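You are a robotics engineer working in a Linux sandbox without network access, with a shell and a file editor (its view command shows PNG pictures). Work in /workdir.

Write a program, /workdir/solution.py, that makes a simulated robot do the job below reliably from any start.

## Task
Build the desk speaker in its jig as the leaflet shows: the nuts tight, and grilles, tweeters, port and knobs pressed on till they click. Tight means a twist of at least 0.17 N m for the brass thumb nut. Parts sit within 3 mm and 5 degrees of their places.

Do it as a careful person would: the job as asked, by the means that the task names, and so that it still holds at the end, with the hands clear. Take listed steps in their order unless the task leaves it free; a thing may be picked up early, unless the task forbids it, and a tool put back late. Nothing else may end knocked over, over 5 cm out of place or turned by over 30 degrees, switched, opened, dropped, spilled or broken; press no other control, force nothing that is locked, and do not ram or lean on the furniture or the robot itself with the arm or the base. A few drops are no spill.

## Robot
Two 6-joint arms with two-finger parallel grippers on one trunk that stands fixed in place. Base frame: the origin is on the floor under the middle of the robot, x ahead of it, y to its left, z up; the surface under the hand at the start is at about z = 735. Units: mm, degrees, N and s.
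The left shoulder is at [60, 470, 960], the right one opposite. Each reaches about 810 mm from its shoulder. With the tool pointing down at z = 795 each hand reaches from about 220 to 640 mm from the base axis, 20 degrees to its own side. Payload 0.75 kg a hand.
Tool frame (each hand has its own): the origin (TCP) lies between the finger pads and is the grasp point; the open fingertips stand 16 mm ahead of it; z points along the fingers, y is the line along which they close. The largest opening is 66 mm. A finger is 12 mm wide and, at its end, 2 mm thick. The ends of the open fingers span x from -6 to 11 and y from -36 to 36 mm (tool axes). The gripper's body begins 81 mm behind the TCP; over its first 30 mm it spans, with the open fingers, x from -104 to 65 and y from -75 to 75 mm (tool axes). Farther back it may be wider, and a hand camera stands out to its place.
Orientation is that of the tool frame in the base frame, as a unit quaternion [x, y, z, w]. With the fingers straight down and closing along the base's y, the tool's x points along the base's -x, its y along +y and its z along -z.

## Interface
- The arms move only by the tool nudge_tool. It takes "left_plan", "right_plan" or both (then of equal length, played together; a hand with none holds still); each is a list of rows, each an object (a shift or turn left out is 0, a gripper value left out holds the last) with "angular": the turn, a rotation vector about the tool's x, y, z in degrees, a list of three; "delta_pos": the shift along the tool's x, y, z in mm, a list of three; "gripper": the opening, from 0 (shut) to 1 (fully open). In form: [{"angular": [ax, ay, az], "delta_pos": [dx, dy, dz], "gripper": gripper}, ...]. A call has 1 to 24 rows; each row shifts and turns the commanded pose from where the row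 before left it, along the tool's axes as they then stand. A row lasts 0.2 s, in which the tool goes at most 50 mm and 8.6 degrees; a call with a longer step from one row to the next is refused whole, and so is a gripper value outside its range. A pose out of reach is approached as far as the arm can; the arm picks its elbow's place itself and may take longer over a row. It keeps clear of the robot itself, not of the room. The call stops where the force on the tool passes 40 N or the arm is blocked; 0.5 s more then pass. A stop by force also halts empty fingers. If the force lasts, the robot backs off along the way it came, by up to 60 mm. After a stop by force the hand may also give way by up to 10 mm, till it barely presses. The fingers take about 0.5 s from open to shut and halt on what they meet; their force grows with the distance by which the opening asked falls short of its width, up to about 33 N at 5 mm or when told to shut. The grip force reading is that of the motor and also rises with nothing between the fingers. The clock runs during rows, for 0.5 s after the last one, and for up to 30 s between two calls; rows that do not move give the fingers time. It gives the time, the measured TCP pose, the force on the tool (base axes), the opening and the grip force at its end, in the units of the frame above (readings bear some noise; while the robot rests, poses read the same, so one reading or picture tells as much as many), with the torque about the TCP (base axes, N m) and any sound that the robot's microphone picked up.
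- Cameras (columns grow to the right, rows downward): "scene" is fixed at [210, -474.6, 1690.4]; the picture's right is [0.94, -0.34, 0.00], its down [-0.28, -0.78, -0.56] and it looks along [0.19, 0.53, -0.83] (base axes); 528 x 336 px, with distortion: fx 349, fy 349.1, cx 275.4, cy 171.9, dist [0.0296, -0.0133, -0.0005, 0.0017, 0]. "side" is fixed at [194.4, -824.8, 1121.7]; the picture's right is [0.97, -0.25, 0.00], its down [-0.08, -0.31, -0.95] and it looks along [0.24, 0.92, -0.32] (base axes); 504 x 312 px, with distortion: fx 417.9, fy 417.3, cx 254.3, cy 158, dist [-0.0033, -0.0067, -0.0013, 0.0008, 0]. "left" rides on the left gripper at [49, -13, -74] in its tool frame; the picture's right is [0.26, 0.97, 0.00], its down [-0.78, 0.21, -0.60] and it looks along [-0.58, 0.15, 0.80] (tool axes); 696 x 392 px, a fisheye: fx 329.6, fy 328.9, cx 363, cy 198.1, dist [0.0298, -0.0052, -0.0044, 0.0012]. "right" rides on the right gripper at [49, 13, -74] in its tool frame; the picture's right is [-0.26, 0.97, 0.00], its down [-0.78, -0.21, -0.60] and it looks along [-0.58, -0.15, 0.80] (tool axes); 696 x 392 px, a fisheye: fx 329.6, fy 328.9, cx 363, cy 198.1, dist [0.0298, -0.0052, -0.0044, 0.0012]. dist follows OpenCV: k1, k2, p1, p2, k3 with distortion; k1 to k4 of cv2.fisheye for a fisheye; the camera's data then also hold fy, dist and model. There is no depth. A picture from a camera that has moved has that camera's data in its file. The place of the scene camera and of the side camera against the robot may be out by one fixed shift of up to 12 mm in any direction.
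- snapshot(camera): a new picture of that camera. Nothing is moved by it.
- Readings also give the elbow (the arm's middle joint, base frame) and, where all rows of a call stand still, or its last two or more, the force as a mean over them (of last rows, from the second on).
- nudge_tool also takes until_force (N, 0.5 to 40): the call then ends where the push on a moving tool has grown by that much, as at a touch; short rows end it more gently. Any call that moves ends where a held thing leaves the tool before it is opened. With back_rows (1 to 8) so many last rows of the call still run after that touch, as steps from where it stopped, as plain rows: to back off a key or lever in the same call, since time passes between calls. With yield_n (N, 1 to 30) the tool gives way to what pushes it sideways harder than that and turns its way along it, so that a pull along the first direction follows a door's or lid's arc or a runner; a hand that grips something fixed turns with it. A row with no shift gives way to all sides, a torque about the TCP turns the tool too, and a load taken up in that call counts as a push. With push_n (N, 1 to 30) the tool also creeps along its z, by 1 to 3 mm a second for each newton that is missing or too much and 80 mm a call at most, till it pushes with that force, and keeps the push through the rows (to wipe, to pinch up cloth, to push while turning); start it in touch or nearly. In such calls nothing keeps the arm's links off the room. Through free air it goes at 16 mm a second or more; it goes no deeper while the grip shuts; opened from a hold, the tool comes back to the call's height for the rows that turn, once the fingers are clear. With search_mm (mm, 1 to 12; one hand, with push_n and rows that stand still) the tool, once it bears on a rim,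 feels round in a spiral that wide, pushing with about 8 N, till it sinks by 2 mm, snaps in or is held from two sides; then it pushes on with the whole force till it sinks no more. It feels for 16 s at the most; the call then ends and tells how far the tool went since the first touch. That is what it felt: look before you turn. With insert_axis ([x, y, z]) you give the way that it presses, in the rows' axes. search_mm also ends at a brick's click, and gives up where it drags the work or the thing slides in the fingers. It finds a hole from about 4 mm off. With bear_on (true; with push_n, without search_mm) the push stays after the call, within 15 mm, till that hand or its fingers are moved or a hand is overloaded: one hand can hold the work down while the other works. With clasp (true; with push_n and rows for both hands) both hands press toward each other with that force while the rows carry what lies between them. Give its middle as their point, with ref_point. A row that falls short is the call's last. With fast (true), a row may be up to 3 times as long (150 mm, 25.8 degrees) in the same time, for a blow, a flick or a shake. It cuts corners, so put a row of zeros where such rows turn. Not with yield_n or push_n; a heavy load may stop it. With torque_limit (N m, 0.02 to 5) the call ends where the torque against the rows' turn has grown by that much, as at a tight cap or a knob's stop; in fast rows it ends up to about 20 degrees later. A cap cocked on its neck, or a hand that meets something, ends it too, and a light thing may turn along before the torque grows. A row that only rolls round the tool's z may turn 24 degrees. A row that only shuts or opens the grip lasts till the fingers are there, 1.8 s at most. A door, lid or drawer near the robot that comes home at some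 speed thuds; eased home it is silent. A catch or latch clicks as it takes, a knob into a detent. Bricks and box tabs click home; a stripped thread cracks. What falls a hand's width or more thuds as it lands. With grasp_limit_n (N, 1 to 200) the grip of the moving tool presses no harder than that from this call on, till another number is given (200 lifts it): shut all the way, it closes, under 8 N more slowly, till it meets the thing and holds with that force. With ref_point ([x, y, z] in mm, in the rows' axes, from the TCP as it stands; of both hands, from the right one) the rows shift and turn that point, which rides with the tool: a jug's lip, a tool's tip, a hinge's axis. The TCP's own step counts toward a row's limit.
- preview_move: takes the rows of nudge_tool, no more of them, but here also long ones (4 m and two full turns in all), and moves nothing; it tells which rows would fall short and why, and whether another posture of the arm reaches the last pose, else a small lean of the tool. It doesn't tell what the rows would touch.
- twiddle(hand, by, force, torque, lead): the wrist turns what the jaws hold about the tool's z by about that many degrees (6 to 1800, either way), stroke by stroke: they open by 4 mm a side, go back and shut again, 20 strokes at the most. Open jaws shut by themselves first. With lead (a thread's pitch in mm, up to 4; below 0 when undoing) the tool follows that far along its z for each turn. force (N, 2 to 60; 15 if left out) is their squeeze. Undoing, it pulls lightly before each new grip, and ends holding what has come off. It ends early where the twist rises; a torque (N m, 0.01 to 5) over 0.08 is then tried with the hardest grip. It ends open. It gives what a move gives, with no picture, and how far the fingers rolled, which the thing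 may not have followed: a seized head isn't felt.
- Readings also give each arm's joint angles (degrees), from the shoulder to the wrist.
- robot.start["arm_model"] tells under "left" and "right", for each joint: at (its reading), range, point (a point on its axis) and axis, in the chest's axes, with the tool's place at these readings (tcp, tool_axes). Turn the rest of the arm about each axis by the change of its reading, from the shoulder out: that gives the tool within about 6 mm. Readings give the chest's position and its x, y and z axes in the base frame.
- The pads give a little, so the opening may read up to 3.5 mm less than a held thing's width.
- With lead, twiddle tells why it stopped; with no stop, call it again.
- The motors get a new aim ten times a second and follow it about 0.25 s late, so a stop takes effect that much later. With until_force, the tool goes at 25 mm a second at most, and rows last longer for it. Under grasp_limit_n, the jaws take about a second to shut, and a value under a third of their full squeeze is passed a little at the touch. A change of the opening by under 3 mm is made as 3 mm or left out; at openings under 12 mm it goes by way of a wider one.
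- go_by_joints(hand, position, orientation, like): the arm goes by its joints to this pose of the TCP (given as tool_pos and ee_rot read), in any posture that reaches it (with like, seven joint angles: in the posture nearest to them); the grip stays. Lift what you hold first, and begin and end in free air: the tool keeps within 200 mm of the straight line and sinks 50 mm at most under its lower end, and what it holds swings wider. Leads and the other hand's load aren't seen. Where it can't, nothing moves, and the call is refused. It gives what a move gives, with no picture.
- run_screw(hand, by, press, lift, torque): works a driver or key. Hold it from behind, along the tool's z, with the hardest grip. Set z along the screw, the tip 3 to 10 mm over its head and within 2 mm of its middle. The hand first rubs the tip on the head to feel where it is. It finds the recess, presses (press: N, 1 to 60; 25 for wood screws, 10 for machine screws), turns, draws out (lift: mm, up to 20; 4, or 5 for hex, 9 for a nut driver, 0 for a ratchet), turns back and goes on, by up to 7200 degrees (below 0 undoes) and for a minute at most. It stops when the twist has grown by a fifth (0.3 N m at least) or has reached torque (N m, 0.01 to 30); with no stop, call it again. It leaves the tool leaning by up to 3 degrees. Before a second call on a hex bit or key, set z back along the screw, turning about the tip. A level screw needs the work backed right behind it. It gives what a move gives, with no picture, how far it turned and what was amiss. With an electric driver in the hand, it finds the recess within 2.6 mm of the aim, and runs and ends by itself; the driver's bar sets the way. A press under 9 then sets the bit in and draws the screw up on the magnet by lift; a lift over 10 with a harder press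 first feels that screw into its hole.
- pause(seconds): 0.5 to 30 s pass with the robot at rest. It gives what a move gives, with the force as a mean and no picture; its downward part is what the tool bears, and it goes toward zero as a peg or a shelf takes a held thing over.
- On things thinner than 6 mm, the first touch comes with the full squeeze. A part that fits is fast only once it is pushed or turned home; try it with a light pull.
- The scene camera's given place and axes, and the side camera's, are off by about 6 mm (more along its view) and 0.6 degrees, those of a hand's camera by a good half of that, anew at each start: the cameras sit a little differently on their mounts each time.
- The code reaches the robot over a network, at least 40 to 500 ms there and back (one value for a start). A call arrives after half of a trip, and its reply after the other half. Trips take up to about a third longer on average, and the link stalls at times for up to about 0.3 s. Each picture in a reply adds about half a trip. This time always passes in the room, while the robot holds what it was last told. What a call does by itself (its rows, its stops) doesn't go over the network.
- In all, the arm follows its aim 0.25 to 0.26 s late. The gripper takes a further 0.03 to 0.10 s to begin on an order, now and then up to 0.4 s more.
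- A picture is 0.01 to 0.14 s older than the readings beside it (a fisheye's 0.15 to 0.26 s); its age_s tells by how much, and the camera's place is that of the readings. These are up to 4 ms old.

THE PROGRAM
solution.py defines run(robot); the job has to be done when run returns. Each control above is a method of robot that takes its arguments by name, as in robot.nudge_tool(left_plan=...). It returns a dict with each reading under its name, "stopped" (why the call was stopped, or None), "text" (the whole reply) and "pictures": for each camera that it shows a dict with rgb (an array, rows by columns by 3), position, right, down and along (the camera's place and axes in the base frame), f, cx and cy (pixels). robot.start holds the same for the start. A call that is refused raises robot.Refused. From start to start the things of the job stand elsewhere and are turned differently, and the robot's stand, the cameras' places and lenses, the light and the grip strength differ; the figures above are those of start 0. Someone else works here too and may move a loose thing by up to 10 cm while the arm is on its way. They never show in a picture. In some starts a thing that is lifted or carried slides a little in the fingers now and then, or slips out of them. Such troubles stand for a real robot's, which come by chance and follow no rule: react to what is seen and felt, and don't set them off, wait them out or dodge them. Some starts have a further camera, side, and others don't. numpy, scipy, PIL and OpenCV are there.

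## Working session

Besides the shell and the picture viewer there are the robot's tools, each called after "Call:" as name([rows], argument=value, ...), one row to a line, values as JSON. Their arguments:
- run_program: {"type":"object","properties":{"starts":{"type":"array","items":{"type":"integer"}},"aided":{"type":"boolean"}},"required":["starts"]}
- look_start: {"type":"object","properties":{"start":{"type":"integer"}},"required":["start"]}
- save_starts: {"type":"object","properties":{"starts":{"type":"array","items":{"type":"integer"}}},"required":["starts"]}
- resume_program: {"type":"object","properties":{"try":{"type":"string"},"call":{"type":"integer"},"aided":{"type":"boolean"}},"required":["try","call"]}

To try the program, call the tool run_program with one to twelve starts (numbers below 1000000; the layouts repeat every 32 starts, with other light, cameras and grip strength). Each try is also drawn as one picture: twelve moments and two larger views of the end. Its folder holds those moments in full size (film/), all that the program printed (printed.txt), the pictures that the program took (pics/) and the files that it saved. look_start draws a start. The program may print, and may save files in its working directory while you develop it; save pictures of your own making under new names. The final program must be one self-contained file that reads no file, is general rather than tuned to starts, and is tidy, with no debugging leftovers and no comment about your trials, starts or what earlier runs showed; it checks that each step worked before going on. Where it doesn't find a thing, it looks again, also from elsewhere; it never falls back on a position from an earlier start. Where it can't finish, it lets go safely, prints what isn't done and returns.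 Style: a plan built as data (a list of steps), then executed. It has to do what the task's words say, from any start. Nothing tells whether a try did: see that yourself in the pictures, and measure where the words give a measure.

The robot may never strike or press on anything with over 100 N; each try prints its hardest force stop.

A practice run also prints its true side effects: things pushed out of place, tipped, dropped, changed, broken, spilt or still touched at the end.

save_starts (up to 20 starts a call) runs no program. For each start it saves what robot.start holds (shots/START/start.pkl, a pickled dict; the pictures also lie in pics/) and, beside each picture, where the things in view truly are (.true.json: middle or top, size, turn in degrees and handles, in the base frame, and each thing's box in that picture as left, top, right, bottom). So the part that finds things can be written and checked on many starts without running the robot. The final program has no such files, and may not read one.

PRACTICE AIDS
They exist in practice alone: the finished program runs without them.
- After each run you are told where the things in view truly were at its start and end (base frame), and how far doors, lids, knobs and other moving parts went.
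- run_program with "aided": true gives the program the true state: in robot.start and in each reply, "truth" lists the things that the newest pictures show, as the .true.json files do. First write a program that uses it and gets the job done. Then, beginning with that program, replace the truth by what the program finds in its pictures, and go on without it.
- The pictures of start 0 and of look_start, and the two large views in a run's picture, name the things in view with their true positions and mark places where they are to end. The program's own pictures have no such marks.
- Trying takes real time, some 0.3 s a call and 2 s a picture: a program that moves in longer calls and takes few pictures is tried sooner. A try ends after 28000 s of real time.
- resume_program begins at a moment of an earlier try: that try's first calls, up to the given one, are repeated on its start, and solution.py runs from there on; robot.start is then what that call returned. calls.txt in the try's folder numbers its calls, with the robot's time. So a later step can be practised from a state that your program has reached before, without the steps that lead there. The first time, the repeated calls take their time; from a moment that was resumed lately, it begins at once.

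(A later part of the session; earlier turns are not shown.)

```bash
cd /workdir/src; cat l_work*
```

```text
# ---------------------------------------------------------------------------------------------
# Fixing the parts
# ---------------------------------------------------------------------------------------------

GRIP_PRESSES, TIP_PRESSES = (11, 17), (14, 22, 28, 33)
THREAD_LEAD, THREAD_BEGINS = 0.85, 6.1
FREE_STROKE, MOST_DRIFT, FIRST_TURN_FORCE = 5.0, 2.5, 4.0
IDLE_TWIST, BEARING_TWIST = 0.06, 0.1
# The twist is read with some scatter: a nut is tight once one reading has reached the first of these, or two the second, ...
TIGHT_TWISTS = (0.35, 0.3, 0.27, 0.25, 0.23, 0.22, 0.21, 0.2)
FIRM_SQUEEZE = 14
SLOT_AIMS = (0, 2, -2, 4, -4)
FAR_END_LOW = pose(R=rot_y(1))  # pushed near its other end, a divider can't jam that way round
PAD_TOP, PAD_GAP, PAD_SLACKS = 23.5, 49.5, (1.2, 1.3, 1.5, 1.7, 2.0, 2.4, 2.8)
SWEEP_SPEED = 6.0
MOST_TRIES, MOST_SWEEPS = 12, 5


def sits(kind, seat, T, slack, most_turn=5.0):
    """Whether a part at T counts as in its seat, as far as one picture can tell."""
    twist = twist_between(seat, T, apply(seat, kind.middle))
    aside, turn, tilt = (np.linalg.norm(twist[axes]) for axes in ([0, 1], [3, 4, 5], [3, 4]))
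    return aside < slack and abs(twist[2]) < 3.7 and turn < most_turn and np.radians(tilt) * kind.radius < 5


def tight(twists):
    return any(twist >= least for twist, least in zip(sorted(twists, reverse=True), TIGHT_TWISTS))


class Builder(Handler):
    def set_down(self, part, step):
        self.see_held(self.arms.look(self.hold.side), part)
        target = self.bench.cabinet @ step.seat
        self.feed(target, -3.5, (4, 40))
        target = self.felt(target)
        self.let_go(part)
        part.T = target

    def tip_down(self, part, step):
        self.feed(self.bench.cabinet @ step.seat, -2.0, (4, 40))
        self.let_go(part)

    def sweep(self, part, step):
        """Lowers the amplifier into the lane and pushes along it, as long as the hand keeps up."""
        arms, side, cabinet = self.arms, self.hold.side, self.bench.cabinet
        self.see_held(arms.look(side), part)
        if not self.feed(cabinet @ step.release, SWEEP_HEIGHT, (18, RIM + 20)):
            raise Trouble("it does not get down behind the cabinet")
        runs = np.linspace(0, step.length, int(step.length / SWEEP_SPEED) + 2)[1:]
        for stage in np.array_split(runs, len(runs) // 7 + 1):
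            poses = [cabinet @ step.along(run, SWEEP_HEIGHT) for run in stage]
            ran = arms.play(Motion(arms, side).through([T @ self.hold.G for T in poses]).rest(1))
            lag = step.way * (poses[-1] - self.held)[1, 3]
            trace("sweep", stage[-1], twist_between(poses[-1], self.held, poses[-1][:3, 3]), arms.reply[side + "_force"])
            if not ran or lag > SWEEP_GAP:
                break
        self.carry(shifted(self.held, -SWEEP_GAP * step.way * cabinet[:3, 1]), 2 * CREEP, rest=0)
        arms.rise(side, 30)

    def find_seated(self, part, step, hold):
        """Looks at a part that has been let go. Gives its seat's pose and its own as they show."""
        part.T, hold.G = self.bench.cabinet @ step.seat, hold.planned
        seen = self.see_seated(self.look_over(part, hold), part, step.seat)
        if seen is None:
            raise Lost("it is not in its seat")
        return seen

    def check(self, part, step, hold):
        if not sits(part.kind, *self.find_seated(part, step, hold), step.slack):
            raise Trouble("it sits askew")

    def leave(self, part, step):
        """Lets the part go, and makes sure that it sits in its seat."""
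        hold = self.hold
        self.let_go(part)
        self.check(part, step, hold)

    def lay_in(self, part, step):
        self.insert(part, step)
        self.leave(part, step)

    def bed_down(self, part, step):
        """Lays a pad in. Nothing guides it, so it is shifted by its top till it lies true."""
        hold, lean, allowance = self.hold, step.release[:3, :3], np.zeros(3)
        cramped = np.clip((abs(hold.pitch) - 14) / 10, 0, 1)  # slanting fingers are wider between the walls
        aimed = self.insert(part, step)
        self.settle(aimed)
        host = self.see_host(self.arms.look(hold.side))
        if host and distance(host.T @ step.release, aimed) < 7:
            self.settle(shifted(aimed, (host.T @ step.release - aimed)[:3, 3] * (1, 1, 0)))
        self.let_go(part)
        for count, slack in enumerate(PAD_SLACKS):
            seat, T = self.find_seated(part, step, hold)
            if sits(PAD, seat, T, max(slack, 2.4 * cramped), 3.5):
                return
            allowance -= (count > 0) * np.clip((T - seat)[:3, 3], -3, 3) * (0.5, 0.5, 0)
            hold.G = lifted(hold.planned, PAD_TOP + cramped - hold.grip.point[2])
            goal = turned(T @ hold.G, lean, apply(T @ hold.G, TIP))
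            self.close_in(hold.side, lifted(goal, 14), PAD_GAP - 1.5 * cramped)
            if self.grasp(part, hold, goal):
                self.arms.rise(hold.side, 4.5, CREEP)
                self.settle(shifted(seat, allowance) @ pose((0, 0, 4.5), lean))
                self.let_go(part)
            elif cramped:
                break
        self.check(part, step, hold)

    def enter_slots(self, part, step, aimed):
        """Gets a divider's ends into their slots, the near one first. Gives how many are in, and the seat's pose."""
        target = self.dip(part, step, aimed)
        if target is None:
            return 0, aimed
        if not self.feed(target, step.entry - 17):
            return 1, target
        self.see_swing(self.arms.look(self.hold.side), part, target @ inv(step.seat))
        far_end = apply(inv(target) @ self.held, -step.slant.corner)
        trace("far end", far_end)
        return 1 + (far_end[2] < step.entry - 9), target

    def slide_in(self, part, step):
        """Slides a divider down its slots. After a catch it is levelled anew, and aimed otherwise."""
        hold, catches = self.hold, [0, 0]
        for _ in range(2 * len(SLOT_AIMS) - 1):
            aimed = self.line_up(part, step)
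            near, far = (SLOT_AIMS[count % len(SLOT_AIMS)] for count in catches)
            aim = turned(pose((-1.5 * (catches[1] % 2), near, 0)), rot_z(np.degrees(far / part.kind.size[0])), step.slant.corner)
            ends, target = self.enter_slots(part, step, aimed @ aim)
            if ends == 2:
                self.work_down(part.kind, target @ FAR_END_LOW, -2.0, 8, (8, step.entry - 22))
                trace("slide from", self.height_over(target))
                return self.leave(part, step)
            catches[ends] += 1
            trace("catches", catches)
            self.back_out(aimed, step)
            self.square(part)
            self.travel(hold.side, step.approach(self.bench.cabinet) @ hold.G, part)
        raise Trouble("it does not go in")

    def push_on_rim(self, part, side, top, corner):
        """Presses with a corner of the fingertips, from a pose of the hand. Tells whether something snapped."""
        arms, snaps = self.arms, self.arms.snaps
        self.close_in(side, lifted(top, 5), part.kind.rim)
        arms.go(side, lifted(top, -2.5), CREEP, rest=1)
        trace("on top", twist_between(top, arms.tool(side), apply(top, corner)), arms.width(side))
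        if arms.snaps == snaps:
            arms.press(side, TIP_PRESSES, corner)
        arms.rise(side, 15)
        return arms.snaps > snaps

    def click_in(self, part, step):
        """Pushes the part home in the grip, or else with the fingertips on its rim, toward where that stands higher."""
        arms, hold, snaps = self.arms, self.hold, self.arms.snaps
        self.insert(part, step)
        R, middle = arms.tool(hold.side)[:3, :3], apply(self.held, part.kind.level * UP)
        corner = TIP + np.array([TIP_HALF_WIDTH * np.clip(-R[2, 0] / 0.1, -1, 1), 0, 0])
        if arms.snaps == snaps:
            arms.press(hold.side, GRIP_PRESSES, self.foot)
        self.let_go(part)
        if arms.snaps > snaps:
            return
        for count in range(3):
            seat, T = self.find_seated(part, step, hold)
            if count == 2 or distance(seat, T) > 6 or (T - seat)[2, 3] > step.entry - 2:
                break
            along = unit(R[:, 0] * (1, 1, 0))
            high = np.clip(-50 * (T - seat)[:3, 2] @ along, -6, 6) * along
            if self.push_on_rim(part, hold.side, pose(middle + high - R @ corner, R), corner):
                return
        raise Trouble("it does not click")

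    def swing(self, motion, T, start, end, force=NO_FORCE):
        """Adds the rows that turn the hand clockwise about a nut at T, from one angle to another."""
        def path(s):
            return T @ upright(0, 0, 0, -start - s * (end - start)) @ self.hold.G
        speed = 22 - 0.2 * abs(self.hold.pitch)
        return motion.through(sum(paced(path, TRAVEL, speed), []), force, self.foot)

    def stroke(self, T, start, force, squeeze):
        """Turns the nut at T from an angle to the stroke's end. Gives its axis as it has drawn the hand aside, or None."""
        arms, side, before = self.arms, self.hold.side, self.held
        across = unit(arms.tool(side)[:3, 1] * (1, 1, 0))
        motion = self.swing(Motion(arms, side, True).grip(0), T, start, self.hold.stroke, -force * UP)
        ran = arms.play(motion.rest(2), grasp_limit_n=squeeze)
        drawn, along, turn = (self.held - before)[:3, 3], np.cross(across, UP), np.radians(self.hold.stroke)
        trace("stroke", (T - self.bench.cabinet)[2, 3] - FACE, arms.twist(side), drawn, arms.width(side))
        if not ran or start or self.missed:
            return None
        off = drawn @ along / (1 - np.cos(turn))
        return before[:3, 3] + off * along + (drawn @ across - off * np.sin(turn)) * across

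    def find_stud(self, part, step):
        """Sets the nut on its stud and rubs it about till the stud holds it, or the thread's jolt stops the arm.

        Gives its seat's pose as seen."""
        arms, side = self.arms, self.hold.side
        for _ in range(3):
            target = self.line_up(part, step)
            arms.unload(side)
            self.settle(lifted(target, step.entry + 2.5))
            if arms.anchored[side]:
                self.feed(target, 3.0)
            trace("dropped", twist_between(target, self.held, target[:3, 3]), arms.width(side))
            if any(stroke < FREE_STROKE for _, stroke in self.rubbing(target, 0, LANES)) or not arms.anchored[side]:
                if self.missed or self.height_over(target) < step.entry + 6:
                    return target
            self.back_out(target, step)
            if self.missed:
                raise Lost("it slipped out of the fingers")
        raise Trouble("it does not get on its stud")

    def regrip(self, T, angle):
        """Opens the fingers and turns them back round the nut, by way of the free air after a stop or a miss."""
        arms, side, opening = self.arms, self.hold.side, self.hold.grip.width + PICK_SLACK
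        if arms.anchored[side] and not self.missed:
            arms.play(self.swing(Motion(arms, side, True).grip(opening), T, angle, 0).rest(2))
            if arms.anchored[side] and abs(self.height_over(T)) < 3.5:
                return
        arms.play(Motion(arms, side).grip(opening))
        arms.rise(side, 20)
        arms.anchor(side, anew=True)
        self.carry(lifted(T, 20), TRAVEL)
        self.carry(T, 2 * CREEP, rest=3)

    def tighten(self, T, idle):
        """Turns the nut on by small steps in the hardest grip, as long as it may be bearing and the fingers stay on it.

        idle: the twist that the wrist reads on a free nut. Gives the angle, and the twists beyond that."""
        arms, side, stroke = self.arms, self.hold.side, self.hold.stroke
        for squeeze in (NUT.squeeze, FULL_SQUEEZE):
            arms.play(Motion(arms, side).grip(0), grasp_limit_n=squeeze)
        angle, twists, gripped = 0.0, [0.0], self.held
        while arms.anchored[side] and angle < (stroke if max(twists) > BEARING_TWIST else min(50, stroke)):
            angle += 4 if twists[-1] > BEARING_TWIST else 10
            if arms.play(Motion(arms, side).to(T @ upright(0, 0, 0, -angle) @ self.hold.G).rest(1)) and not self.missed:
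                twists.append(arms.twist(side) - idle)
            trace("tighten", angle, arms.twist(side) - idle, twist_between(T, self.held, T[:3, 3]), arms.width(side))
            gripped = self.held if angle <= 10 else gripped
            if self.missed or tight(twists) or (max(twists) > BEARING_TWIST and distance(self.held, gripped) > MOST_DRIFT):
                break
        return angle, twists

    def nut_rise(self, part, seat, missed):
        """How much higher than thought the nut stands on its stud, as far as one picture is to be believed."""
        seen = self.see_seated(self.arms.look(self.hold.side), part, seat)
        if distance(*seen) > 7 if seen else missed:
            self.let_go(part)
            raise Lost("it has fallen off its stud")
        return 0.7 * (seen[1] - seen[0])[2, 3] if seen else 0

    def run_down(self, part, step, seat, height, angle=0, axes=()):
        """Turns the nut down stroke by stroke in a light grip. Near the end each stroke begins by tightening.

        angle: how far the hand is turned so far. axes: where the nut's axis has been felt."""
        arms, hold, side, stroke = self.arms, self.hold, self.hold.side, self.hold.stroke
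        hold.G, idle, twists, axes = hold.planned, [IDLE_TWIST], [], list(axes)
        for count in range(5000 // stroke + 6):
            felt = np.median([axis for axis in axes if axis is not None] or [seat[:3, 3]], axis=0)
            centred, missed = shifted(seat, (felt - seat[:3, 3]) * min(1, stroke / 180) * (1, 1, 0)), self.missed
            trace("centred", (centred - seat)[:2, 3])
            self.regrip(lifted(centred, height), angle)
            if missed or count % (450 // stroke) == 0:
                height += self.nut_rise(part, lifted(step.seat, height), missed)
            T, angle, latest = lifted(centred, np.clip(height, 0, step.entry)), 0, [0.0]
            if height < 2 or count * stroke > 2600 or missed:
                angle, latest = self.tighten(T, np.median(idle))
            twists += latest
            if tight(twists):
                return self.let_go(part)
            if angle < stroke and arms.anchored[side] and not self.missed and max(latest) < 1.6 * BEARING_TWIST:
                axes.append(self.stroke(T, angle, SCRUB_FORCE * (height > 5), FIRM_SQUEEZE if angle else NUT.squeeze))
                idle += [arms.twist(side)] * (axes[-1] is not None)
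                angle = stroke
            height = max(0, height - THREAD_LEAD * angle / 360)
        self.let_go(part)
        raise Trouble("it does not get tight")

    def screw_on(self, part, step):
        """Puts the nut on its stud, gives it a first turn before the fingers open, and runs it down."""
        target, side = self.find_stud(part, step), self.hold.side
        if not self.arms.anchored[side]:
            return self.run_down(part, step, target, THREAD_BEGINS)
        seat = self.felt(target)
        axis = self.stroke(lifted(seat, self.height_over(target)), 0, FIRST_TURN_FORCE, NUT.squeeze)
        self.run_down(part, step, seat, THREAD_BEGINS - 1, self.hold.stroke, [axis])

    def resume(self, part, step):
        """Goes on with a nut that stands on its stud already."""
        planner = Planner(self.bench, part)
        holds = planner.giving(planner.holds, step)
        if not holds:
            raise Trouble("the nut is out of reach")
        hold = min(holds, key=lambda hold: holds[hold][0])
        hold.G = hold.planned = holds[hold][1] @ hold.G
        seat, T = self.find_seated(part, step, hold)
        self.close_in(hold.side, lifted(seat, 30) @ hold.G, hold.grip.width + PICK_SLACK)
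        host, self.hold = self.see_host(self.arms.look(hold.side), part), hold
        seat, height = host.T @ step.seat if host else seat, np.clip((T - seat)[2, 3], 0, THREAD_BEGINS)
        self.carry(lifted(seat, height), 2 * CREEP)
        self.run_down(part, step, seat, height)

    def choose(self, step, parts):
        """The part that suits a step best, and its first carry."""
        seat = self.bench.cabinet @ step.seat
        part, leg = min(((part, Planner(self.bench, part).first_leg(step)) for part in parts),
                        key=lambda pair: pair[1].cost + distance(pair[0].T, seat) / 300)
        if leg.hold is None:
            raise Trouble(f"the {step.kind.name} is out of reach")
        trace("LEG", step.kind.name, leg.cost, leg.step.finish, leg.hold.side, leg.hold.pitch, leg.hold.stroke, part.T[:3, 3],
              yaw_and_tilt(part.T @ leg.first_turn @ leg.hold.G)[0], (self.bench.cabinet @ leg.step.seat)[:3, 3],
              yaw_and_tilt(self.bench.cabinet @ leg.step.release @ leg.last_turn @ leg.hold.G)[0])
        return part, leg

    def put_back(self, part, T):
        """Takes the held part back to where it was picked up."""
        self.travel(self.hold.side, lifted(T, 25) @ self.hold.planned, part)
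        self.see_held(self.arms.look(self.hold.side), part)
        tipped = twist_between(T, self.held, T[:3, 3])[3:] * part.kind.round
        self.work_down(part.kind, turned(T, rot(tipped / 2), T[:3, 3]), -3.5, 7)
        self.let_go(part)
        part.T = T

    def put_down(self):
        """Lowers what a hand may still hold till it rests, and lets it go there."""
        if self.hold:
            self.feed(shifted(self.held, -self.height_over(upright(0, 0, TABLE)) * UP), -3.5)
            hold, self.hold = self.hold, None
            self.open_and_rise(hold.side, hold.grip.width + RELEASE_SLACK, 40)

    def attempt(self, part, leg):
        """One carry. A part that doesn't go in, or has served as a tool, is put back."""
        self.pick(part, leg)
        source = part.T @ inv(leg.last_turn)
        try:
            self.travel(leg.hold.side, leg.step.approach(self.bench.cabinet) @ leg.hold.G, part)
            getattr(self, leg.step.finish)(part, leg.step)
        except Lost:
            raise
        except Trouble:
            if self.hold:
                self.bench.awkward.append(self.bench.cabinet @ leg.step.release @ leg.hold.planned)
                self.put_back(part, source)
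            raise
        if self.hold:
            self.put_back(part, source)

    def recover(self, part, kind):
        """Finds a part again that is no longer where, or how, it was thought to be."""
        near = (self.held if self.hold else part.T)[:3, 3]
        if self.hold and self.arms.gripped[self.hold.side]:
            with suppress(Lost):
                self.put_down()
        self.hold = None
        self.bench.parts.remove(part)
        return self.look_for(kind, near)

    def perform(self, step):
        """Does a step, trying again with the same part where something goes wrong. Gives the part."""
        parts, self.bench.awkward = self.bench.loose(step.kind) or [self.look_for(step.kind)], []
        for _ in range(MOST_TRIES):
            part, leg = self.choose(step, parts)
            lost = part.kind is not step.kind
            try:
                if part.kind is NUT and distance(part.T, self.bench.cabinet @ step.seat) < 4:
                    self.resume(part, step)
                    return part
                self.attempt(part, leg)
                if leg.step is step:
                    return part
            except Trouble as trouble:
                trace("LOST" if isinstance(trouble, Lost) else "TROUBLE", step.kind.name, trouble)
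                lost = lost or isinstance(trouble, Lost) or self.hold
            parts = [self.recover(part, step.kind) if lost else part]
        raise Trouble(f"the {step.kind.name} could not be brought to its place")

    def prepare(self, plan):
        """Bares the battery, and sweeps out what lies behind the cabinet, where the fingers would not get at them."""
        bench = self.bench
        if step := uncovering(bench):
            self.perform(step)
            bench.find_parts([self.look_along(side) for side in SIDES])
        for _ in range(MOST_SWEEPS):
            step = best_sweep(bench, plan)
            if step is None:
                break
            trace("SWEEP", step.way, yaw_of(step.seat), step.seat[:2, 3], step.length, [(part.kind.name, T[:2, 3].round().tolist()) for part, T in step.loads.items()])
            self.perform(step)
            bench.parts = [part for part in bench.parts if part not in step.loads]
            bench.find_parts([self.look_along(side) for side in SIDES])
        self.bench.awkward = []

    def fit(self, step):
        self.bench.mark_fitted(self.perform(step), step.seat)

    def withdraw(self):
        """Takes both hands clear."""
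        with suppress(Trouble):
            self.put_down()
        for side in SIDES:
            with suppress(Trouble):
                self.travel(side, parking(side), rest=0)
```

```bash
cd /workdir/src; cat j_move* h_bench*
```

```text
# ---------------------------------------------------------------------------------------------
# Getting about, and looking
# ---------------------------------------------------------------------------------------------

LOOK_BACK = 58.0
# How a part may sit otherwise in the grip, as it was taken and after a slide: twists in tool axes if crisp, else in its own.
CRISP_LEEWAYS = [1.2, 0.5, 1.2, 0.8, 1.0, 0.8], [4.0, 0.8, 5.0, 2.0, 9.0, 2.0]
ROUND_LEEWAYS = [1.2, 0.5, 1.2, 0.1, 0.1, 0.1], [4.0, 0.8, 5.0, 0.1, 0.1, 0.1]
VAGUE_LEEWAYS = [3.0, 0.5, 0.6, 0.4, 1.0, 0.4], [4.0, 0.6, 2.5, 0.4, 9.0, 0.4]
SHIFTS = [(0, 0, 0, 0, 0, 0), (0, 0, 4, 0, 0, 0), (4, 0, 0, 0, 0, 0), (-4, 0, 0, 0, 0, 0)]
PIVOTS = [(0, 0, 0, 0, 7, 0), (0, 0, 0, 0, -7, 0)]
SWING_LEEWAY = [0.6, 0.4, 0.6, 0.4, 8.0, 0.4]
ROUND_PIVOTS, PIVOT_LEEWAY = [(0, 0, 0, 0, angle, 0) for angle in range(-40, 41, 8) if angle], [2, 0.6, 2.5, 0.1, 9, 0.1]
# How a part may sit otherwise in its seat, as twists in the base's axes.
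SEAT_LEEWAYS = {DIVIDER: [1, 0.5, 6, 0.4, 3, 0.4], PAD: [3, 3, 0.7, 0.3, 0.3, 3]}


def covariance(T, leeway):
    """A leeway that is given in a pose's axes, as a covariance in the base's."""
    axes = np.kron(np.eye(2), T[:3, :3])
    return axes @ np.diag(np.square(leeway)) @ axes.T


def station(side, x, y, z, yaw=0.0, pitch=0.0):
    """A pose of the left hand, or its mirror image for the right one."""
    return pose((x, MIRROR[side] * y, z), pointing(MIRROR[side] * yaw, pitch))


def parking(side):
    return station(side, 330, 430, 1000)


def vantage(side, point, height, turn, farthest):
    """A pose from which a hand's camera looks down on a point, clear of the robot's body and of the stands."""
    bearing = np.degrees(np.arctan2(*(point[:2] - SHOULDER[side][:2])[::-1])) + turn
    x, y = point[:2] - 0.15 * height * rot_z(bearing)[:2, 0]
    return pose((np.clip(x, TRUNK_FRONT + 100, farthest), y, point[2] + height), pointing(bearing, -5))


def overlook(part, hold):
    """A pose behind the grasp from which the whole of the part shows between the open fingers, a divider's face too."""
    kind = part.kind
    along = apply(inv(hold.G), kind.shape.rigid_edges[:, :3])[:, 0]
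    back = np.clip(max(along.mean() + 10, along.max() - 22), 0, 55)
    aside = -40 * MIRROR[hold.side] * (kind is DIVIDER)
    return part.T @ hold.G @ pose((back, aside, hold.grip.point[2] - kind.height - LOOK_BACK))


class Scout:
    """Moves the hands over the bench and keeps track of where things are."""

    def __init__(self, robot):
        self.arms = Arms(robot)
        self.calibration = self.arms.calibration
        self.bench = Bench(self.calibration)
        self.hold = None

    def travel(self, side, goal, part=None, opening=None, rest=3):
        """Takes a hand, with the part that it may hold, over everything on the way to a pose."""
        arms, relief = self.arms, self.bench.relief(part)
        other = SIDES[1 - SIDES.index(side)]
        if distance(arms.tool(other), parking(other)) > 40 and distance(goal, parking(side)) > 1:
            self.travel(other, parking(other), rest=0)
        points = hand_points(side, round(max(opening or 0, arms.width(side))))
        droop = np.zeros(len(points))
        if part:
            load = apply(inv(self.hold.G), part.kind.shape.rigid_edges[:, :3])
            points, droop = np.vstack([points, load]), np.r_[droop, 4 + 0.12 * np.linalg.norm(load - PINCH, axis=1)]
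        start = arms.tool(side)
        samples = [arms.path(side, start, goal)(s) for s in np.linspace(0, 1, 30)]
        wanting = [relief.depths(apply(T, points) - droop[:, None] * UP)[-1] + 14 for T in samples]
        level = max([T[2, 3] + more for T, more in zip(samples, wanting) if more > 0], default=0)
        if level > start[2, 3] + 2:
            arms.rise(side, level - start[2, 3], 20)
        arms.anchor(side)
        start, above = arms.tool(side), lifted(goal, max(0, level - goal[2, 3]))
        path, last = arms.path(side, start, above), level < goal[2, 3] + 2
        allowed = [relief.overreach(apply(T, points)) for T in (start, above)]

        def clear_of_stands(s):
            excess = relief.overreach(apply(path(s), points)) - np.interp(s, (0, 1), allowed)
            return shifted(path(s), np.array([-max(excess, 0), 0, 0]))

        if not (arms.follow(side, clear_of_stands, TRAVEL, opening, rest * last)
                and (last or arms.go(side, goal, 20, rest=rest))):
            raise Trouble(f"the {side} arm was stopped on its way")

    def close_in(self, side, goal, opening):
        """Takes an empty hand a short way to a pose: straight where nothing is in between."""
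        arms, relief = self.arms, self.bench.relief()
        path, points = arms.path(side, arms.tool(side), goal), hand_points(side, opening)
        depths = [relief.depths(apply(path(s), points))[1] for s in np.linspace(0, 1, 12)]
        if max(depths) > max(0, depths[-1]):
            arms.go(side, lifted(goal, (arms.tool(side) - goal)[2, 3]), GENTLE, opening=opening)
        arms.go(side, goal, GENTLE, opening=opening, rest=3)

    def look_over(self, part, hold):
        """A picture from behind a grasp."""
        T = overlook(part, hold)
        depth = self.bench.relief().depths(apply(T, hand_points(hold.side, FULL_OPENING)))[2]
        self.travel(hold.side, lifted(T, max(0, depth + 4)), opening=FULL_OPENING)
        return self.arms.look(hold.side)

    def look_along(self, side):
        """A picture along the cabinet from one of its ends, in which the table behind it shows too."""
        x, y = self.bench.cabinet[:2, 3] * (1, MIRROR[side])
        self.travel(side, station(side, x + 30, y + 215, 985, -80), opening=FULL_OPENING)
        return self.arms.look(side)

    def survey(self):
        """Finds the cameras' mounts, the cabinet and the kit's parts."""
        arms, bench, pictures = self.arms, self.bench, {side: [] for side in SIDES}
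        for side in SIDES:
            arms.anchor(side)
        for left, right, wanted in ((290, 290, True), (480, 100, True), (290, 290, False), (100, 480, True)):
            arms.go_both({"left": station("left", 350, left, 1035, 0, -14),
                          "right": station("right", 350, right, 1035, 0, -14)}, rest=3)
            for side in SIDES * wanted:
                pictures[side].append(arms.snapshot(side))
        for side in SIDES:
            self.calibration.mount[side] = find_mount([arms.robot.start["pictures"][side], *pictures[side]], arms.given[side])
        views = [arms.look(side, picture) for side in SIDES for picture in pictures[side]]
        if not bench.find_cabinet(views):
            raise Trouble("the cabinet is not in sight")
        views += [self.look_along(side) for side in SIDES]
        bench.calibrate(views)
        bench.find_parts(views)
        trace("calibration", self.calibration.x)
        trace("lacking", [kind.name for kind in bench.lacking()])

    def glance(self, kind, point, height, turn, reach):
        """Looks down on a point. Gives the quality of the likeliest part of a kind within a reach of it, and that part."""
        side, relief = min(SIDES, key=lambda side: np.linalg.norm(point - SHOULDER[side])), self.bench.relief()
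        T = vantage(side, point, height, turn * MIRROR[side], relief.stands - 105)
        self.arms.rise(side, max(0, TABLE + 130 - self.arms.tool(side)[2, 3]), 20)
        self.travel(side, lifted(T, max(0, relief.top_under(T[:3, 3]) + 35 - T[2, 3])), opening=FULL_OPENING)
        view = self.arms.look(side)
        score, part = self.bench.find_stray(view, kind, point, reach)
        trace("look for", kind.name, point, score, part and (part.kind.tilt, part.T[:3, 3], yaw_of(part.T)))
        trace_fit("stray", view, [(part.kind.shape, part.T)] if part else [])
        return score, part

    def look_for(self, kind, near=None):
        """Looks for a part about a place, then all over the bench, and then again from other sides and less strictly."""
        grid = [self.bench.cabinet[:3, 3] + (x, y, 0) for x in (-170, -40, 90) for y in range(-440, 441, 220)]
        if near is not None:
            grid.sort(key=lambda point: np.linalg.norm(point - near))
            grid[:0] = [np.array([near[0] + x, near[1], TABLE]) for x in (0, 70, -70)]
        for count, point in enumerate(grid * 2):
            again = count // len(grid)
            turn, least = 35 * ((count + again) % 3 - 1), min(0.45, KIT.get(kind, KIT[FULL_RACK])[1]) * (1 - 0.2 * again)
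            first, part = self.glance(kind, point, 170, turn, 170)
            if first > 0.85 * least:
                second, part = self.glance(kind, part.T[:3, 3], 100 + part.kind.radius, turn / 2, 30 + part.kind.radius)
                if second > 0.85 * least and first + 2 * second > 3 * least:
                    self.bench.parts.append(part)
                    return part
        raise Trouble(f"no {kind.name} is to be seen")

    def sight(self, view, part, radius, leeway):
        """Finds a standing part near where it was. Tells whether the picture shows it there."""
        kind, others, T = part.kind, self.bench.things(part) + self.bench.fixtures, part.T
        leeway = [leeway, leeway, 2.5, 0.5, 0.5, 0.01 if kind.round else leeway]
        fit = view.search(kind.shape, T, leeway, apply(T, kind.middle), radius, others)
        score = quality(view, kind, fit, others) if fit.count else 0.0
        trace("sight", kind.name, fit.share, fit.count, score, twist_between(T, fit.T, T[:3, 3]))
        trace_fit("sight", view, [(kind.shape, fit.T)], others)
        if score < 0.38:
            return False
        ray = apply(fit.T, kind.level * UP) - view.eye
        higher = (fit.T - T)[2, 3]
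        part.T = shifted(fit.T, ray / ray[2] * (0.6 * kind.crisp * np.clip(higher, -4, 4) - higher))
        return True

    def see_held(self, view, part):
        """Finds how the part sits in the fingers. Gives the share of its edges that show."""
        hold, kind = self.hold, part.kind
        shape = pad_shape(self.arms.width(hold.side) + 0.75) if kind is PAD else kind.shape
        T, pads = view.tool @ inv(hold.G), apply(view.tool, PINCH)
        axes = np.kron(np.eye(2), view.tool[:3, :3])
        leeways = ROUND_LEEWAYS if kind.round else CRISP_LEEWAYS if kind.crisp else VAGUE_LEEWAYS
        tight, loose = (covariance(view.tool if kind.crisp else T, leeway) for leeway in leeways)

        def best_from(twists, leeway):
            return max((view.fit(shape, twisted(T, axes @ twist, pads), leeway, pads, (), (12, 8, 5, 3, 2), T)
                        for twist in twists), key=lambda fit: fit.share)

        kept = view.fit(shape, T, tight, pads, (), (8, 5, 3, 2))
        best = max(Fit(T, share=0.3), kept, key=lambda fit: fit.share)
        slid = best_from(SHIFTS + PIVOTS * (not kind.round), loose)
        trace("held", kind.name, best.share, best.count, axes.T @ twist_between(T, best.T, pads),
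              slid.share, axes.T @ twist_between(T, slid.T, pads))
        best = slid if slid.share > best.share + 0.12 else best
        if kind.round:
            pivoted = best_from(ROUND_PIVOTS, covariance(view.tool, PIVOT_LEEWAY))
            at_rim = np.radians(angle_between(T, pivoted.T)) * kind.size[0] / 2
            if pivoted.share > max(best.share, slid.share) + 0.06 and at_rim > 1.5:
                best = pivoted
                trace("pivoted", best.share, axes.T @ twist_between(T, best.T, pads))
        trace_fit("held", view, [(shape, best.T)])
        hold.G, part.T = inv(best.T) @ view.tool, best.T
        return best.share if best.count else kept.share

    def see_swing(self, view, part, cabinet):
        """Finds how far a part that is part way into the cabinet has swung about the fingers' pads."""
        shape, others = part.kind.shape, [(self.bench.host, cabinet)]
        T, pads = view.tool @ inv(self.hold.G), apply(view.tool, PINCH)
        leeway = covariance(view.tool, SWING_LEEWAY)
        best = max((view.fit(shape, turned(T, rot(angle * view.tool[:3, 1]), pads), leeway, pads, others, (8, 5, 3, 2), T)
                    for angle in range(-12, 13, 3)), key=lambda fit: fit.share)
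        trace("swing", best.share, best.count, twist_between(T, best.T, pads))
        trace_fit("swing", view, [(shape, best.T)], others)
        self.hold.G, part.T = inv(best.T) @ view.tool, best.T

    def see_host(self, view, *without):
        """Finds the cabinet in a picture. Gives the fit, or None."""
        shape, T, others = self.bench.host, self.bench.cabinet, self.bench.others(*without)
        fit = view.search(shape, T, [3, 3, 2.5, 0.7, 0.7, 1.0], apply(view.tool, TIP), 20, others)
        trace("host", fit.share, fit.count, twist_between(T, fit.T, apply(view.tool, TIP)))
        trace_fit("host", view, [(shape, fit.T)] + [
            pair for pair in others if np.linalg.norm(pair[1][:3, 3] - apply(view.tool, TIP)) < 90], others)
        return fit if fit.share > 0.35 and fit.count > 20 else None

    def see_seated(self, view, part, seat):
        """Finds a part about a pose in the cabinet's axes. Gives that pose and the part's as they show, or None."""
        kind, believed = part.kind, self.bench.cabinet
        host = kind is not BAFFLE and self.see_host(view, part)
        cabinet = host.T if host else believed
        others = [(shape, cabinet @ inv(believed) @ T) for shape, T in self.bench.things(part)]
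        T = cabinet @ seat
        middle = apply(T, kind.middle)
        leeway = np.array(SEAT_LEEWAYS.get(kind, [3, 3, 4, 3, 3, 0.01 if kind.round else 3]))
        fit = view.fit(kind.shape, T, leeway, middle, others, (8, 5, 3, 2))
        if kind is DIVIDER:
            wedged = [view.fit(kind.shape, twisted(T, np.array([0, 0, height, 0, tilt, 0]), middle), leeway,
                               middle + height * UP, others, (12, 8, 5, 3, 2))
                      for height in range(6, 55, 6) for tilt in (0, -5, 5)]
            best = max((fit, *wedged), key=lambda fit: fit.share * fit.count * ((fit.T - T)[2, 3] > -4))
            fit = best if best.share > fit.share + 0.08 or (fit.T - T)[2, 3] < -4 else fit
        elif fit.share < 0.6:
            wider = view.search(kind.shape, T, leeway * (2, 2, 1, 1, 1, 2), middle, 30, others)
            fit = wider if wider.share > fit.share + 0.1 else fit
        score = quality(view, kind, fit, others) if fit.count else 0.0
        trace("seated", kind.name, fit.share, fit.count, score, twist_between(T, fit.T, middle))
        trace_fit("seated", view, [(kind.shape, fit.T)], others)
        if score < 0.2:
            return None
        part.T = believed @ inv(cabinet) @ fit.T
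        return T, fit.T


# ---------------------------------------------------------------------------------------------
# The bench: what lies where
# ---------------------------------------------------------------------------------------------

CABINET_REGION = ((300, 700), (-250, 320))
KIT_REGION = ((-250, 170), (-545, 520))  # from the cabinet; another job's things lie beyond
CABINET_TOP = ((-70, 70), (-140, 140))
STANDS_BEGIN, TRUNK_FRONT = 165.0, 185.0
# In the order in which they are looked for: how many the kit has, and the least quality of a sighting.
KIT = {BAFFLE: (1, 0.42), GRILLE: (2, 0.42), TWEETER: (2, 0.45), NUT: (4, 0.5), KNOB: (2, 0.45), BATTERY: (1, 0.3),
       PORT: (1, 0.52), DRIVER: (2, 0.45), AMPLIFIER: (1, 0.4), FULL_RACK: (1, 0.35), PAD: (2, 0.45)}
# The tilts at which the round parts may come to lie after a fall.
TOPPLED = {kind: [ToppledKind(kind, tilt) for tilt in (side, 180)]
           for kind, side in {NUT: 90, DRIVER: 65, GRILLE: 90, TWEETER: 66, PORT: 81, KNOB: 90}.items()}


class Part:
    def __init__(self, kind, T):
        self.kind, self.T, self.fitted = kind, T, False


def covers(shape, T, point, margin):
    """Whether a point lies within a margin of a shape's footprint."""
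    local = apply(inv(T), point)[:2]
    if not len(shape.boxes):
        return np.linalg.norm(local) < shape.high[0] + margin
    return bool(np.all((local > shape.low[:2] - margin) & (local < shape.high[:2] + margin)))


def quality(view, kind, fit, others):
    return fit.share * likeness(view, kind.shape, fit.T, others)


def sightings(view, kind, region, others, foot=None, taken=()):
    """The poses at which a picture shows a part of this kind, each with its quality."""
    def free(T):
        return not any(covers(shape, U, T[:3, 3], 0.6 * min(kind.size) / 2) for shape, U in taken)

    found = []
    for _, T in candidates(view, kind, region, kind.foot if foot is None else foot, free=free):
        leeway = [5, 5, 1.5, 0.3, 0.3, 0.01 if kind.round else 6]
        fits = [view.search(kind.shape, U, leeway, None, 20, others) if kind.shape.plain
                else view.fit(kind.shape, U, leeway, None, others, (4, 3, 2))
                for U in (T @ upright(0, 0, 0, yaw) for yaw in range(0, kind.period, 90))]
        found.append(max(((quality(view, kind, fit, others), fit.T) for fit in fits), key=lambda pair: pair[0]))
    return found


def fallen_sightings(view, kind, place, others):
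    """How well a round part, standing or toppled, matches the picture about a place: triples of quality, kind and pose."""
    found, radius = [], 2 * int(np.clip(0.3 * kind.radius * view.focal[0] / np.linalg.norm(place[:3, 3] - view.eye), 7, 20))
    for lying in (kind, *TOPPLED[kind]):
        starts = [place @ upright(0, 0, 0, yaw) for yaw in range(0, 1 if lying.round else 360, 15)]
        starts.sort(key=lambda T: -max([score for score, *_ in view.best_shifts(lying.shape, T, radius, others)], default=0))
        for T in starts[:4]:
            fit = view.search(lying.shape, T, [12, 12, 1.5, 0.3, 0.3, 0.01 if lying.round else 10], None, radius, others)
            found.append((quality(view, lying, fit, others), lying, fit.T))
    return found


def best_places(found, least, apart):
    """Joins the sightings of one thing. Those that several pictures agree on come first."""
    places = []
    for score, T in sorted(found, key=lambda pair: -pair[0]):
        twin = next((place for place in places if distance(place[1], T) < apart), None)
        if twin is not None:
            twin[0].append(score)
        elif score > least:
            places.append(([score], T))
    places.sort(key=lambda place: -place[0][0] - 0.3 * sum(place[0][1:2]))
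    trace("places", [(np.round(scores[:3], 2).tolist(), T[:2, 3].round().tolist()) for scores, T in places])
    return [T for _, T in places]


class Bench:
    def __init__(self, calibration):
        self.calibration, self.parts, self.fixtures, self.host = calibration, [], [], CABINET.shape
        self.awkward = []  # the tool's poses at which the step in hand has failed

    @property
    def cabinet(self):
        return self.calibration.cabinet()

    def loose(self, kind):
        return [part for part in self.parts if part.kind is kind and not part.fitted]

    def lacking(self):
        return [kind for kind, (count, _) in KIT.items()
                if len(self.loose(DIVIDER if kind is FULL_RACK else kind)) < count]

    def others(self, *without):
        """The parts as pairs of shape and pose."""
        return [(part.kind.shape, part.T) for part in self.parts if part not in without]

    def things(self, *without):
        return [(self.host, self.cabinet), *self.others(*without)]

    def mark_fitted(self, part, seat):
        """Once the baffle is on, it and what it covers count as the cabinet."""
        part.fitted, part.T = True, self.cabinet @ seat
        if part.kind is BAFFLE:
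            self.host, self.parts = CLOSED_CABINET, [part for part in self.parts if not part.fitted]

    def foreseen(self, part, plan):
        """The bench as it will be when a part's turn comes, if it is the last of its kind."""
        bench = Bench(self.calibration)
        bench.fixtures, bench.parts = self.fixtures, [Part(other.kind, other.T) for other in self.parts if other is not part]
        for step in plan:
            if bench.loose(step.kind):
                bench.mark_fitted(bench.loose(step.kind)[0], step.seat)
            elif step.kind is part.kind:
                break
        return bench

    def region(self):
        return np.array(KIT_REGION) + self.cabinet[:2, 3:]

    def find_cabinet(self, views):
        fits = [(view.search(CABINET.shape, T, [12, 12, 12, 4, 4, 4], view.eye, 16), view) for view in views
                for _, T in candidates(view, CABINET, CABINET_REGION, yaws=np.arange(-30, 31, 3), most=3)]
        fit, view = max(fits, key=lambda pair: pair[0].share * min(pair[0].count, 400), default=(Fit(None), None))
        trace("cabinet", fit.share, fit.count)
        if fit.share < 0.62 or fit.count < 200:
            return False
        self.calibration.x[24:] = *fit.T[:2, 3], yaw_of(fit.T)
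        self.calibration.learn(view.side, view.q, inv(view.T) @ fit.T, fit.information)
        return True

    def calibrate(self, views):
        """Learns the arms' errors from where the empty cabinet shows in the pictures."""
        for view in sorted(views, key=lambda view: np.linalg.norm(view.eye - self.cabinet[:3, 3])):
            view.recalibrate(self.calibration)
            fit = view.search(CABINET.shape, self.cabinet, [12, 12, 12, 4, 4, 4], view.eye, 50)
            trace("calibrate", view.side, fit.share, fit.count, twist_between(self.cabinet, fit.T, view.eye))
            if fit.share > 0.55 and fit.count > 100:
                self.calibration.learn(view.side, view.q, inv(view.T) @ fit.T, fit.information)

    def find_parts(self, views):
        """Adds the parts that are still lacking, as far as the pictures show them."""
        for view in views:
            view.recalibrate(self.calibration)
        for kind in self.lacking():
            least = KIT[kind][1]
            region, things = self.region(), self.things()
            if kind.foot > TABLE or kind is PAD:
                region[0, 1] -= 45
            found = [pair for view in views for pair in sightings(view, kind, region, things, taken=things + self.fixtures)]
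            trace("kind", kind.name)
            for T in best_places(found, least, max(14, 0.4 * min(kind.size))):
                if kind in self.lacking() and not any(
                        covers(kind.shape, part.T, T[:3, 3], 12) for part in self.loose(kind)):
                    self.add(kind, upright(*T[:2, 3], kind.foot, yaw_of(T)))

    def strays(self, view, kind, near, reach):
        """What the picture shows of a kind about a place: on the table, on its stand, or in or on the cabinet."""
        things, found = self.things(), []
        inner = CABINET_FOOT + (FACE if self.host is CLOSED_CABINET else FLOOR)
        for foot in {TABLE, kind.foot, inner}:
            bounds = self.cabinet[:2, 3:] + CABINET_TOP if foot == inner else self.region()
            region = np.clip(near[:2, None] + (-reach, reach), *np.hsplit(bounds, 2))
            known = things[foot == inner:] + self.fixtures * (foot == TABLE)
            seen = [(score, kind, T) for score, T in sightings(view, kind, region, things, foot, known)]
            for place in odd_places(view, kind, region, foot, known + [(JIG, self.cabinet)]) if kind in TOPPLED else ():
                seen += fallen_sightings(view, kind, place, things)
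            found += [triple for triple in seen if covers(self.host, self.cabinet, triple[2][:3, 3], 0) == (foot == inner)]
        return [(score * (0.9 + 0.25 * max(0, pattern_match(view, lying.shape, T, things)) + 0.05 * (lying is kind)), lying, T)
                for score, lying, T in found]

    def find_stray(self, view, kind, near, reach):
        """The best of the strays and its quality, which is the less the more often the fingers have missed there."""
        found = [(score * 0.85 ** sum(distance(T, U) < 40 for U in self.awkward), Part(lying, levelled(T)))
                 for score, lying, T in self.strays(view, kind, near, reach)]
        trace("strays", [(round(float(score), 2), part.kind.tilt, part.T[:3, 3].round().tolist()) for score, part in sorted(found, key=lambda pair: -pair[0])[:4]])
        return max(found, key=lambda pair: pair[0], default=(0, None))

    def add(self, kind, T):
        if kind is FULL_RACK:
            self.fixtures.append((RACK, T))
            self.parts += [Part(DIVIDER, T @ pose((0, y, 0))) for y in RACK_SLOTS]
        else:
            self.fixtures += [(REST, T)] if kind is BAFFLE else []
            self.parts.append(Part(kind, T))

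    def relief(self, *without):
        return Relief(self.things(*without) + self.fixtures + [(JIG, self.cabinet)], self.cabinet[0, 3] + STANDS_BEGIN)


class Relief:
    """A map of the heights of the things on the bench, as they are and grown by some margins."""

    CORNER, CELLS = np.array([100, -800]), (750, 1600)
    MARGINS, PENALTIES = (0, 2, 5, 11), np.array([20.0, 3.0, 1.2, 0.5])
    DEEPEST = 8.0  # the hand is somewhat slimmer than its points

    def __init__(self, things, stands):
        self.stands = stands
        heights = np.full(self.CELLS[::-1], TABLE - 1, np.float32)
        tops = [(apply(T, size[5] * UP)[2], self._outline(kind, size, T))
                for shape, T in things for kind, size, _, _ in shape.solids]
        for top, outline in sorted(tops, key=lambda pair: pair[0]):
            cv2.fillConvexPoly(heights, np.rint(16 * (outline - self.CORNER)).astype(np.int32), float(top), shift=4)
        self.heights = np.array([cv2.dilate(heights, cv2.getStructuringElement(cv2.MORPH_ELLIPSE, (2 * m + 1,) * 2))
                                 for m in self.MARGINS])

    @staticmethod
    def _outline(kind, size, T):
        if kind == "box":
            return apply(T, size[[[0, 1, 5], [3, 1, 5], [3, 4, 5], [0, 4, 5]]])[:, :2]
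        angle = np.linspace(0, 2 * np.pi, 20, False)
        return apply(T, size[[0, 1, 5]] + size[3] * np.c_[np.cos(angle), np.sin(angle), 0 * angle])[:, :2]

    def depths(self, points):
        """How far the points lie below the surface at the most, for each margin."""
        cells = np.clip(np.rint(points[:, :2] - self.CORNER).astype(int), 0, np.array(self.CELLS) - 1)
        return (self.heights[:, cells[:, 1], cells[:, 0]] - points[:, 2]).max(1)

    def top_under(self, point):
        """The height of the highest thing within a hand's breadth of a point."""
        return float(self.depths(point * (1, 1, 0) + np.array([(x, y, 0) for x in (-40, 0, 40) for y in (-40, 0, 40)]))[-1])

    def overreach(self, points):
        """How far the points reach into where the leaflet and the other stands may be."""
        high = points[points[:, 2] > TABLE + 30]
        return (high[:, 0] - self.stands - np.minimum(0.3 * (high[:, 2] - TABLE), 35)).max(initial=0)

    def penalty(self, points):
        """What it counts against a pose that its points come near things, the stands or the trunk."""
        depths, near = self.depths(points), 0.08 * max(0, TRUNK_FRONT - points[:, 0].min())
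        if depths[0] > self.DEEPEST:
            return np.inf
        return self.PENALTIES @ np.clip(depths / 8, 0, 5) ** 0.5 + 0.15 * self.overreach(points) + near
```

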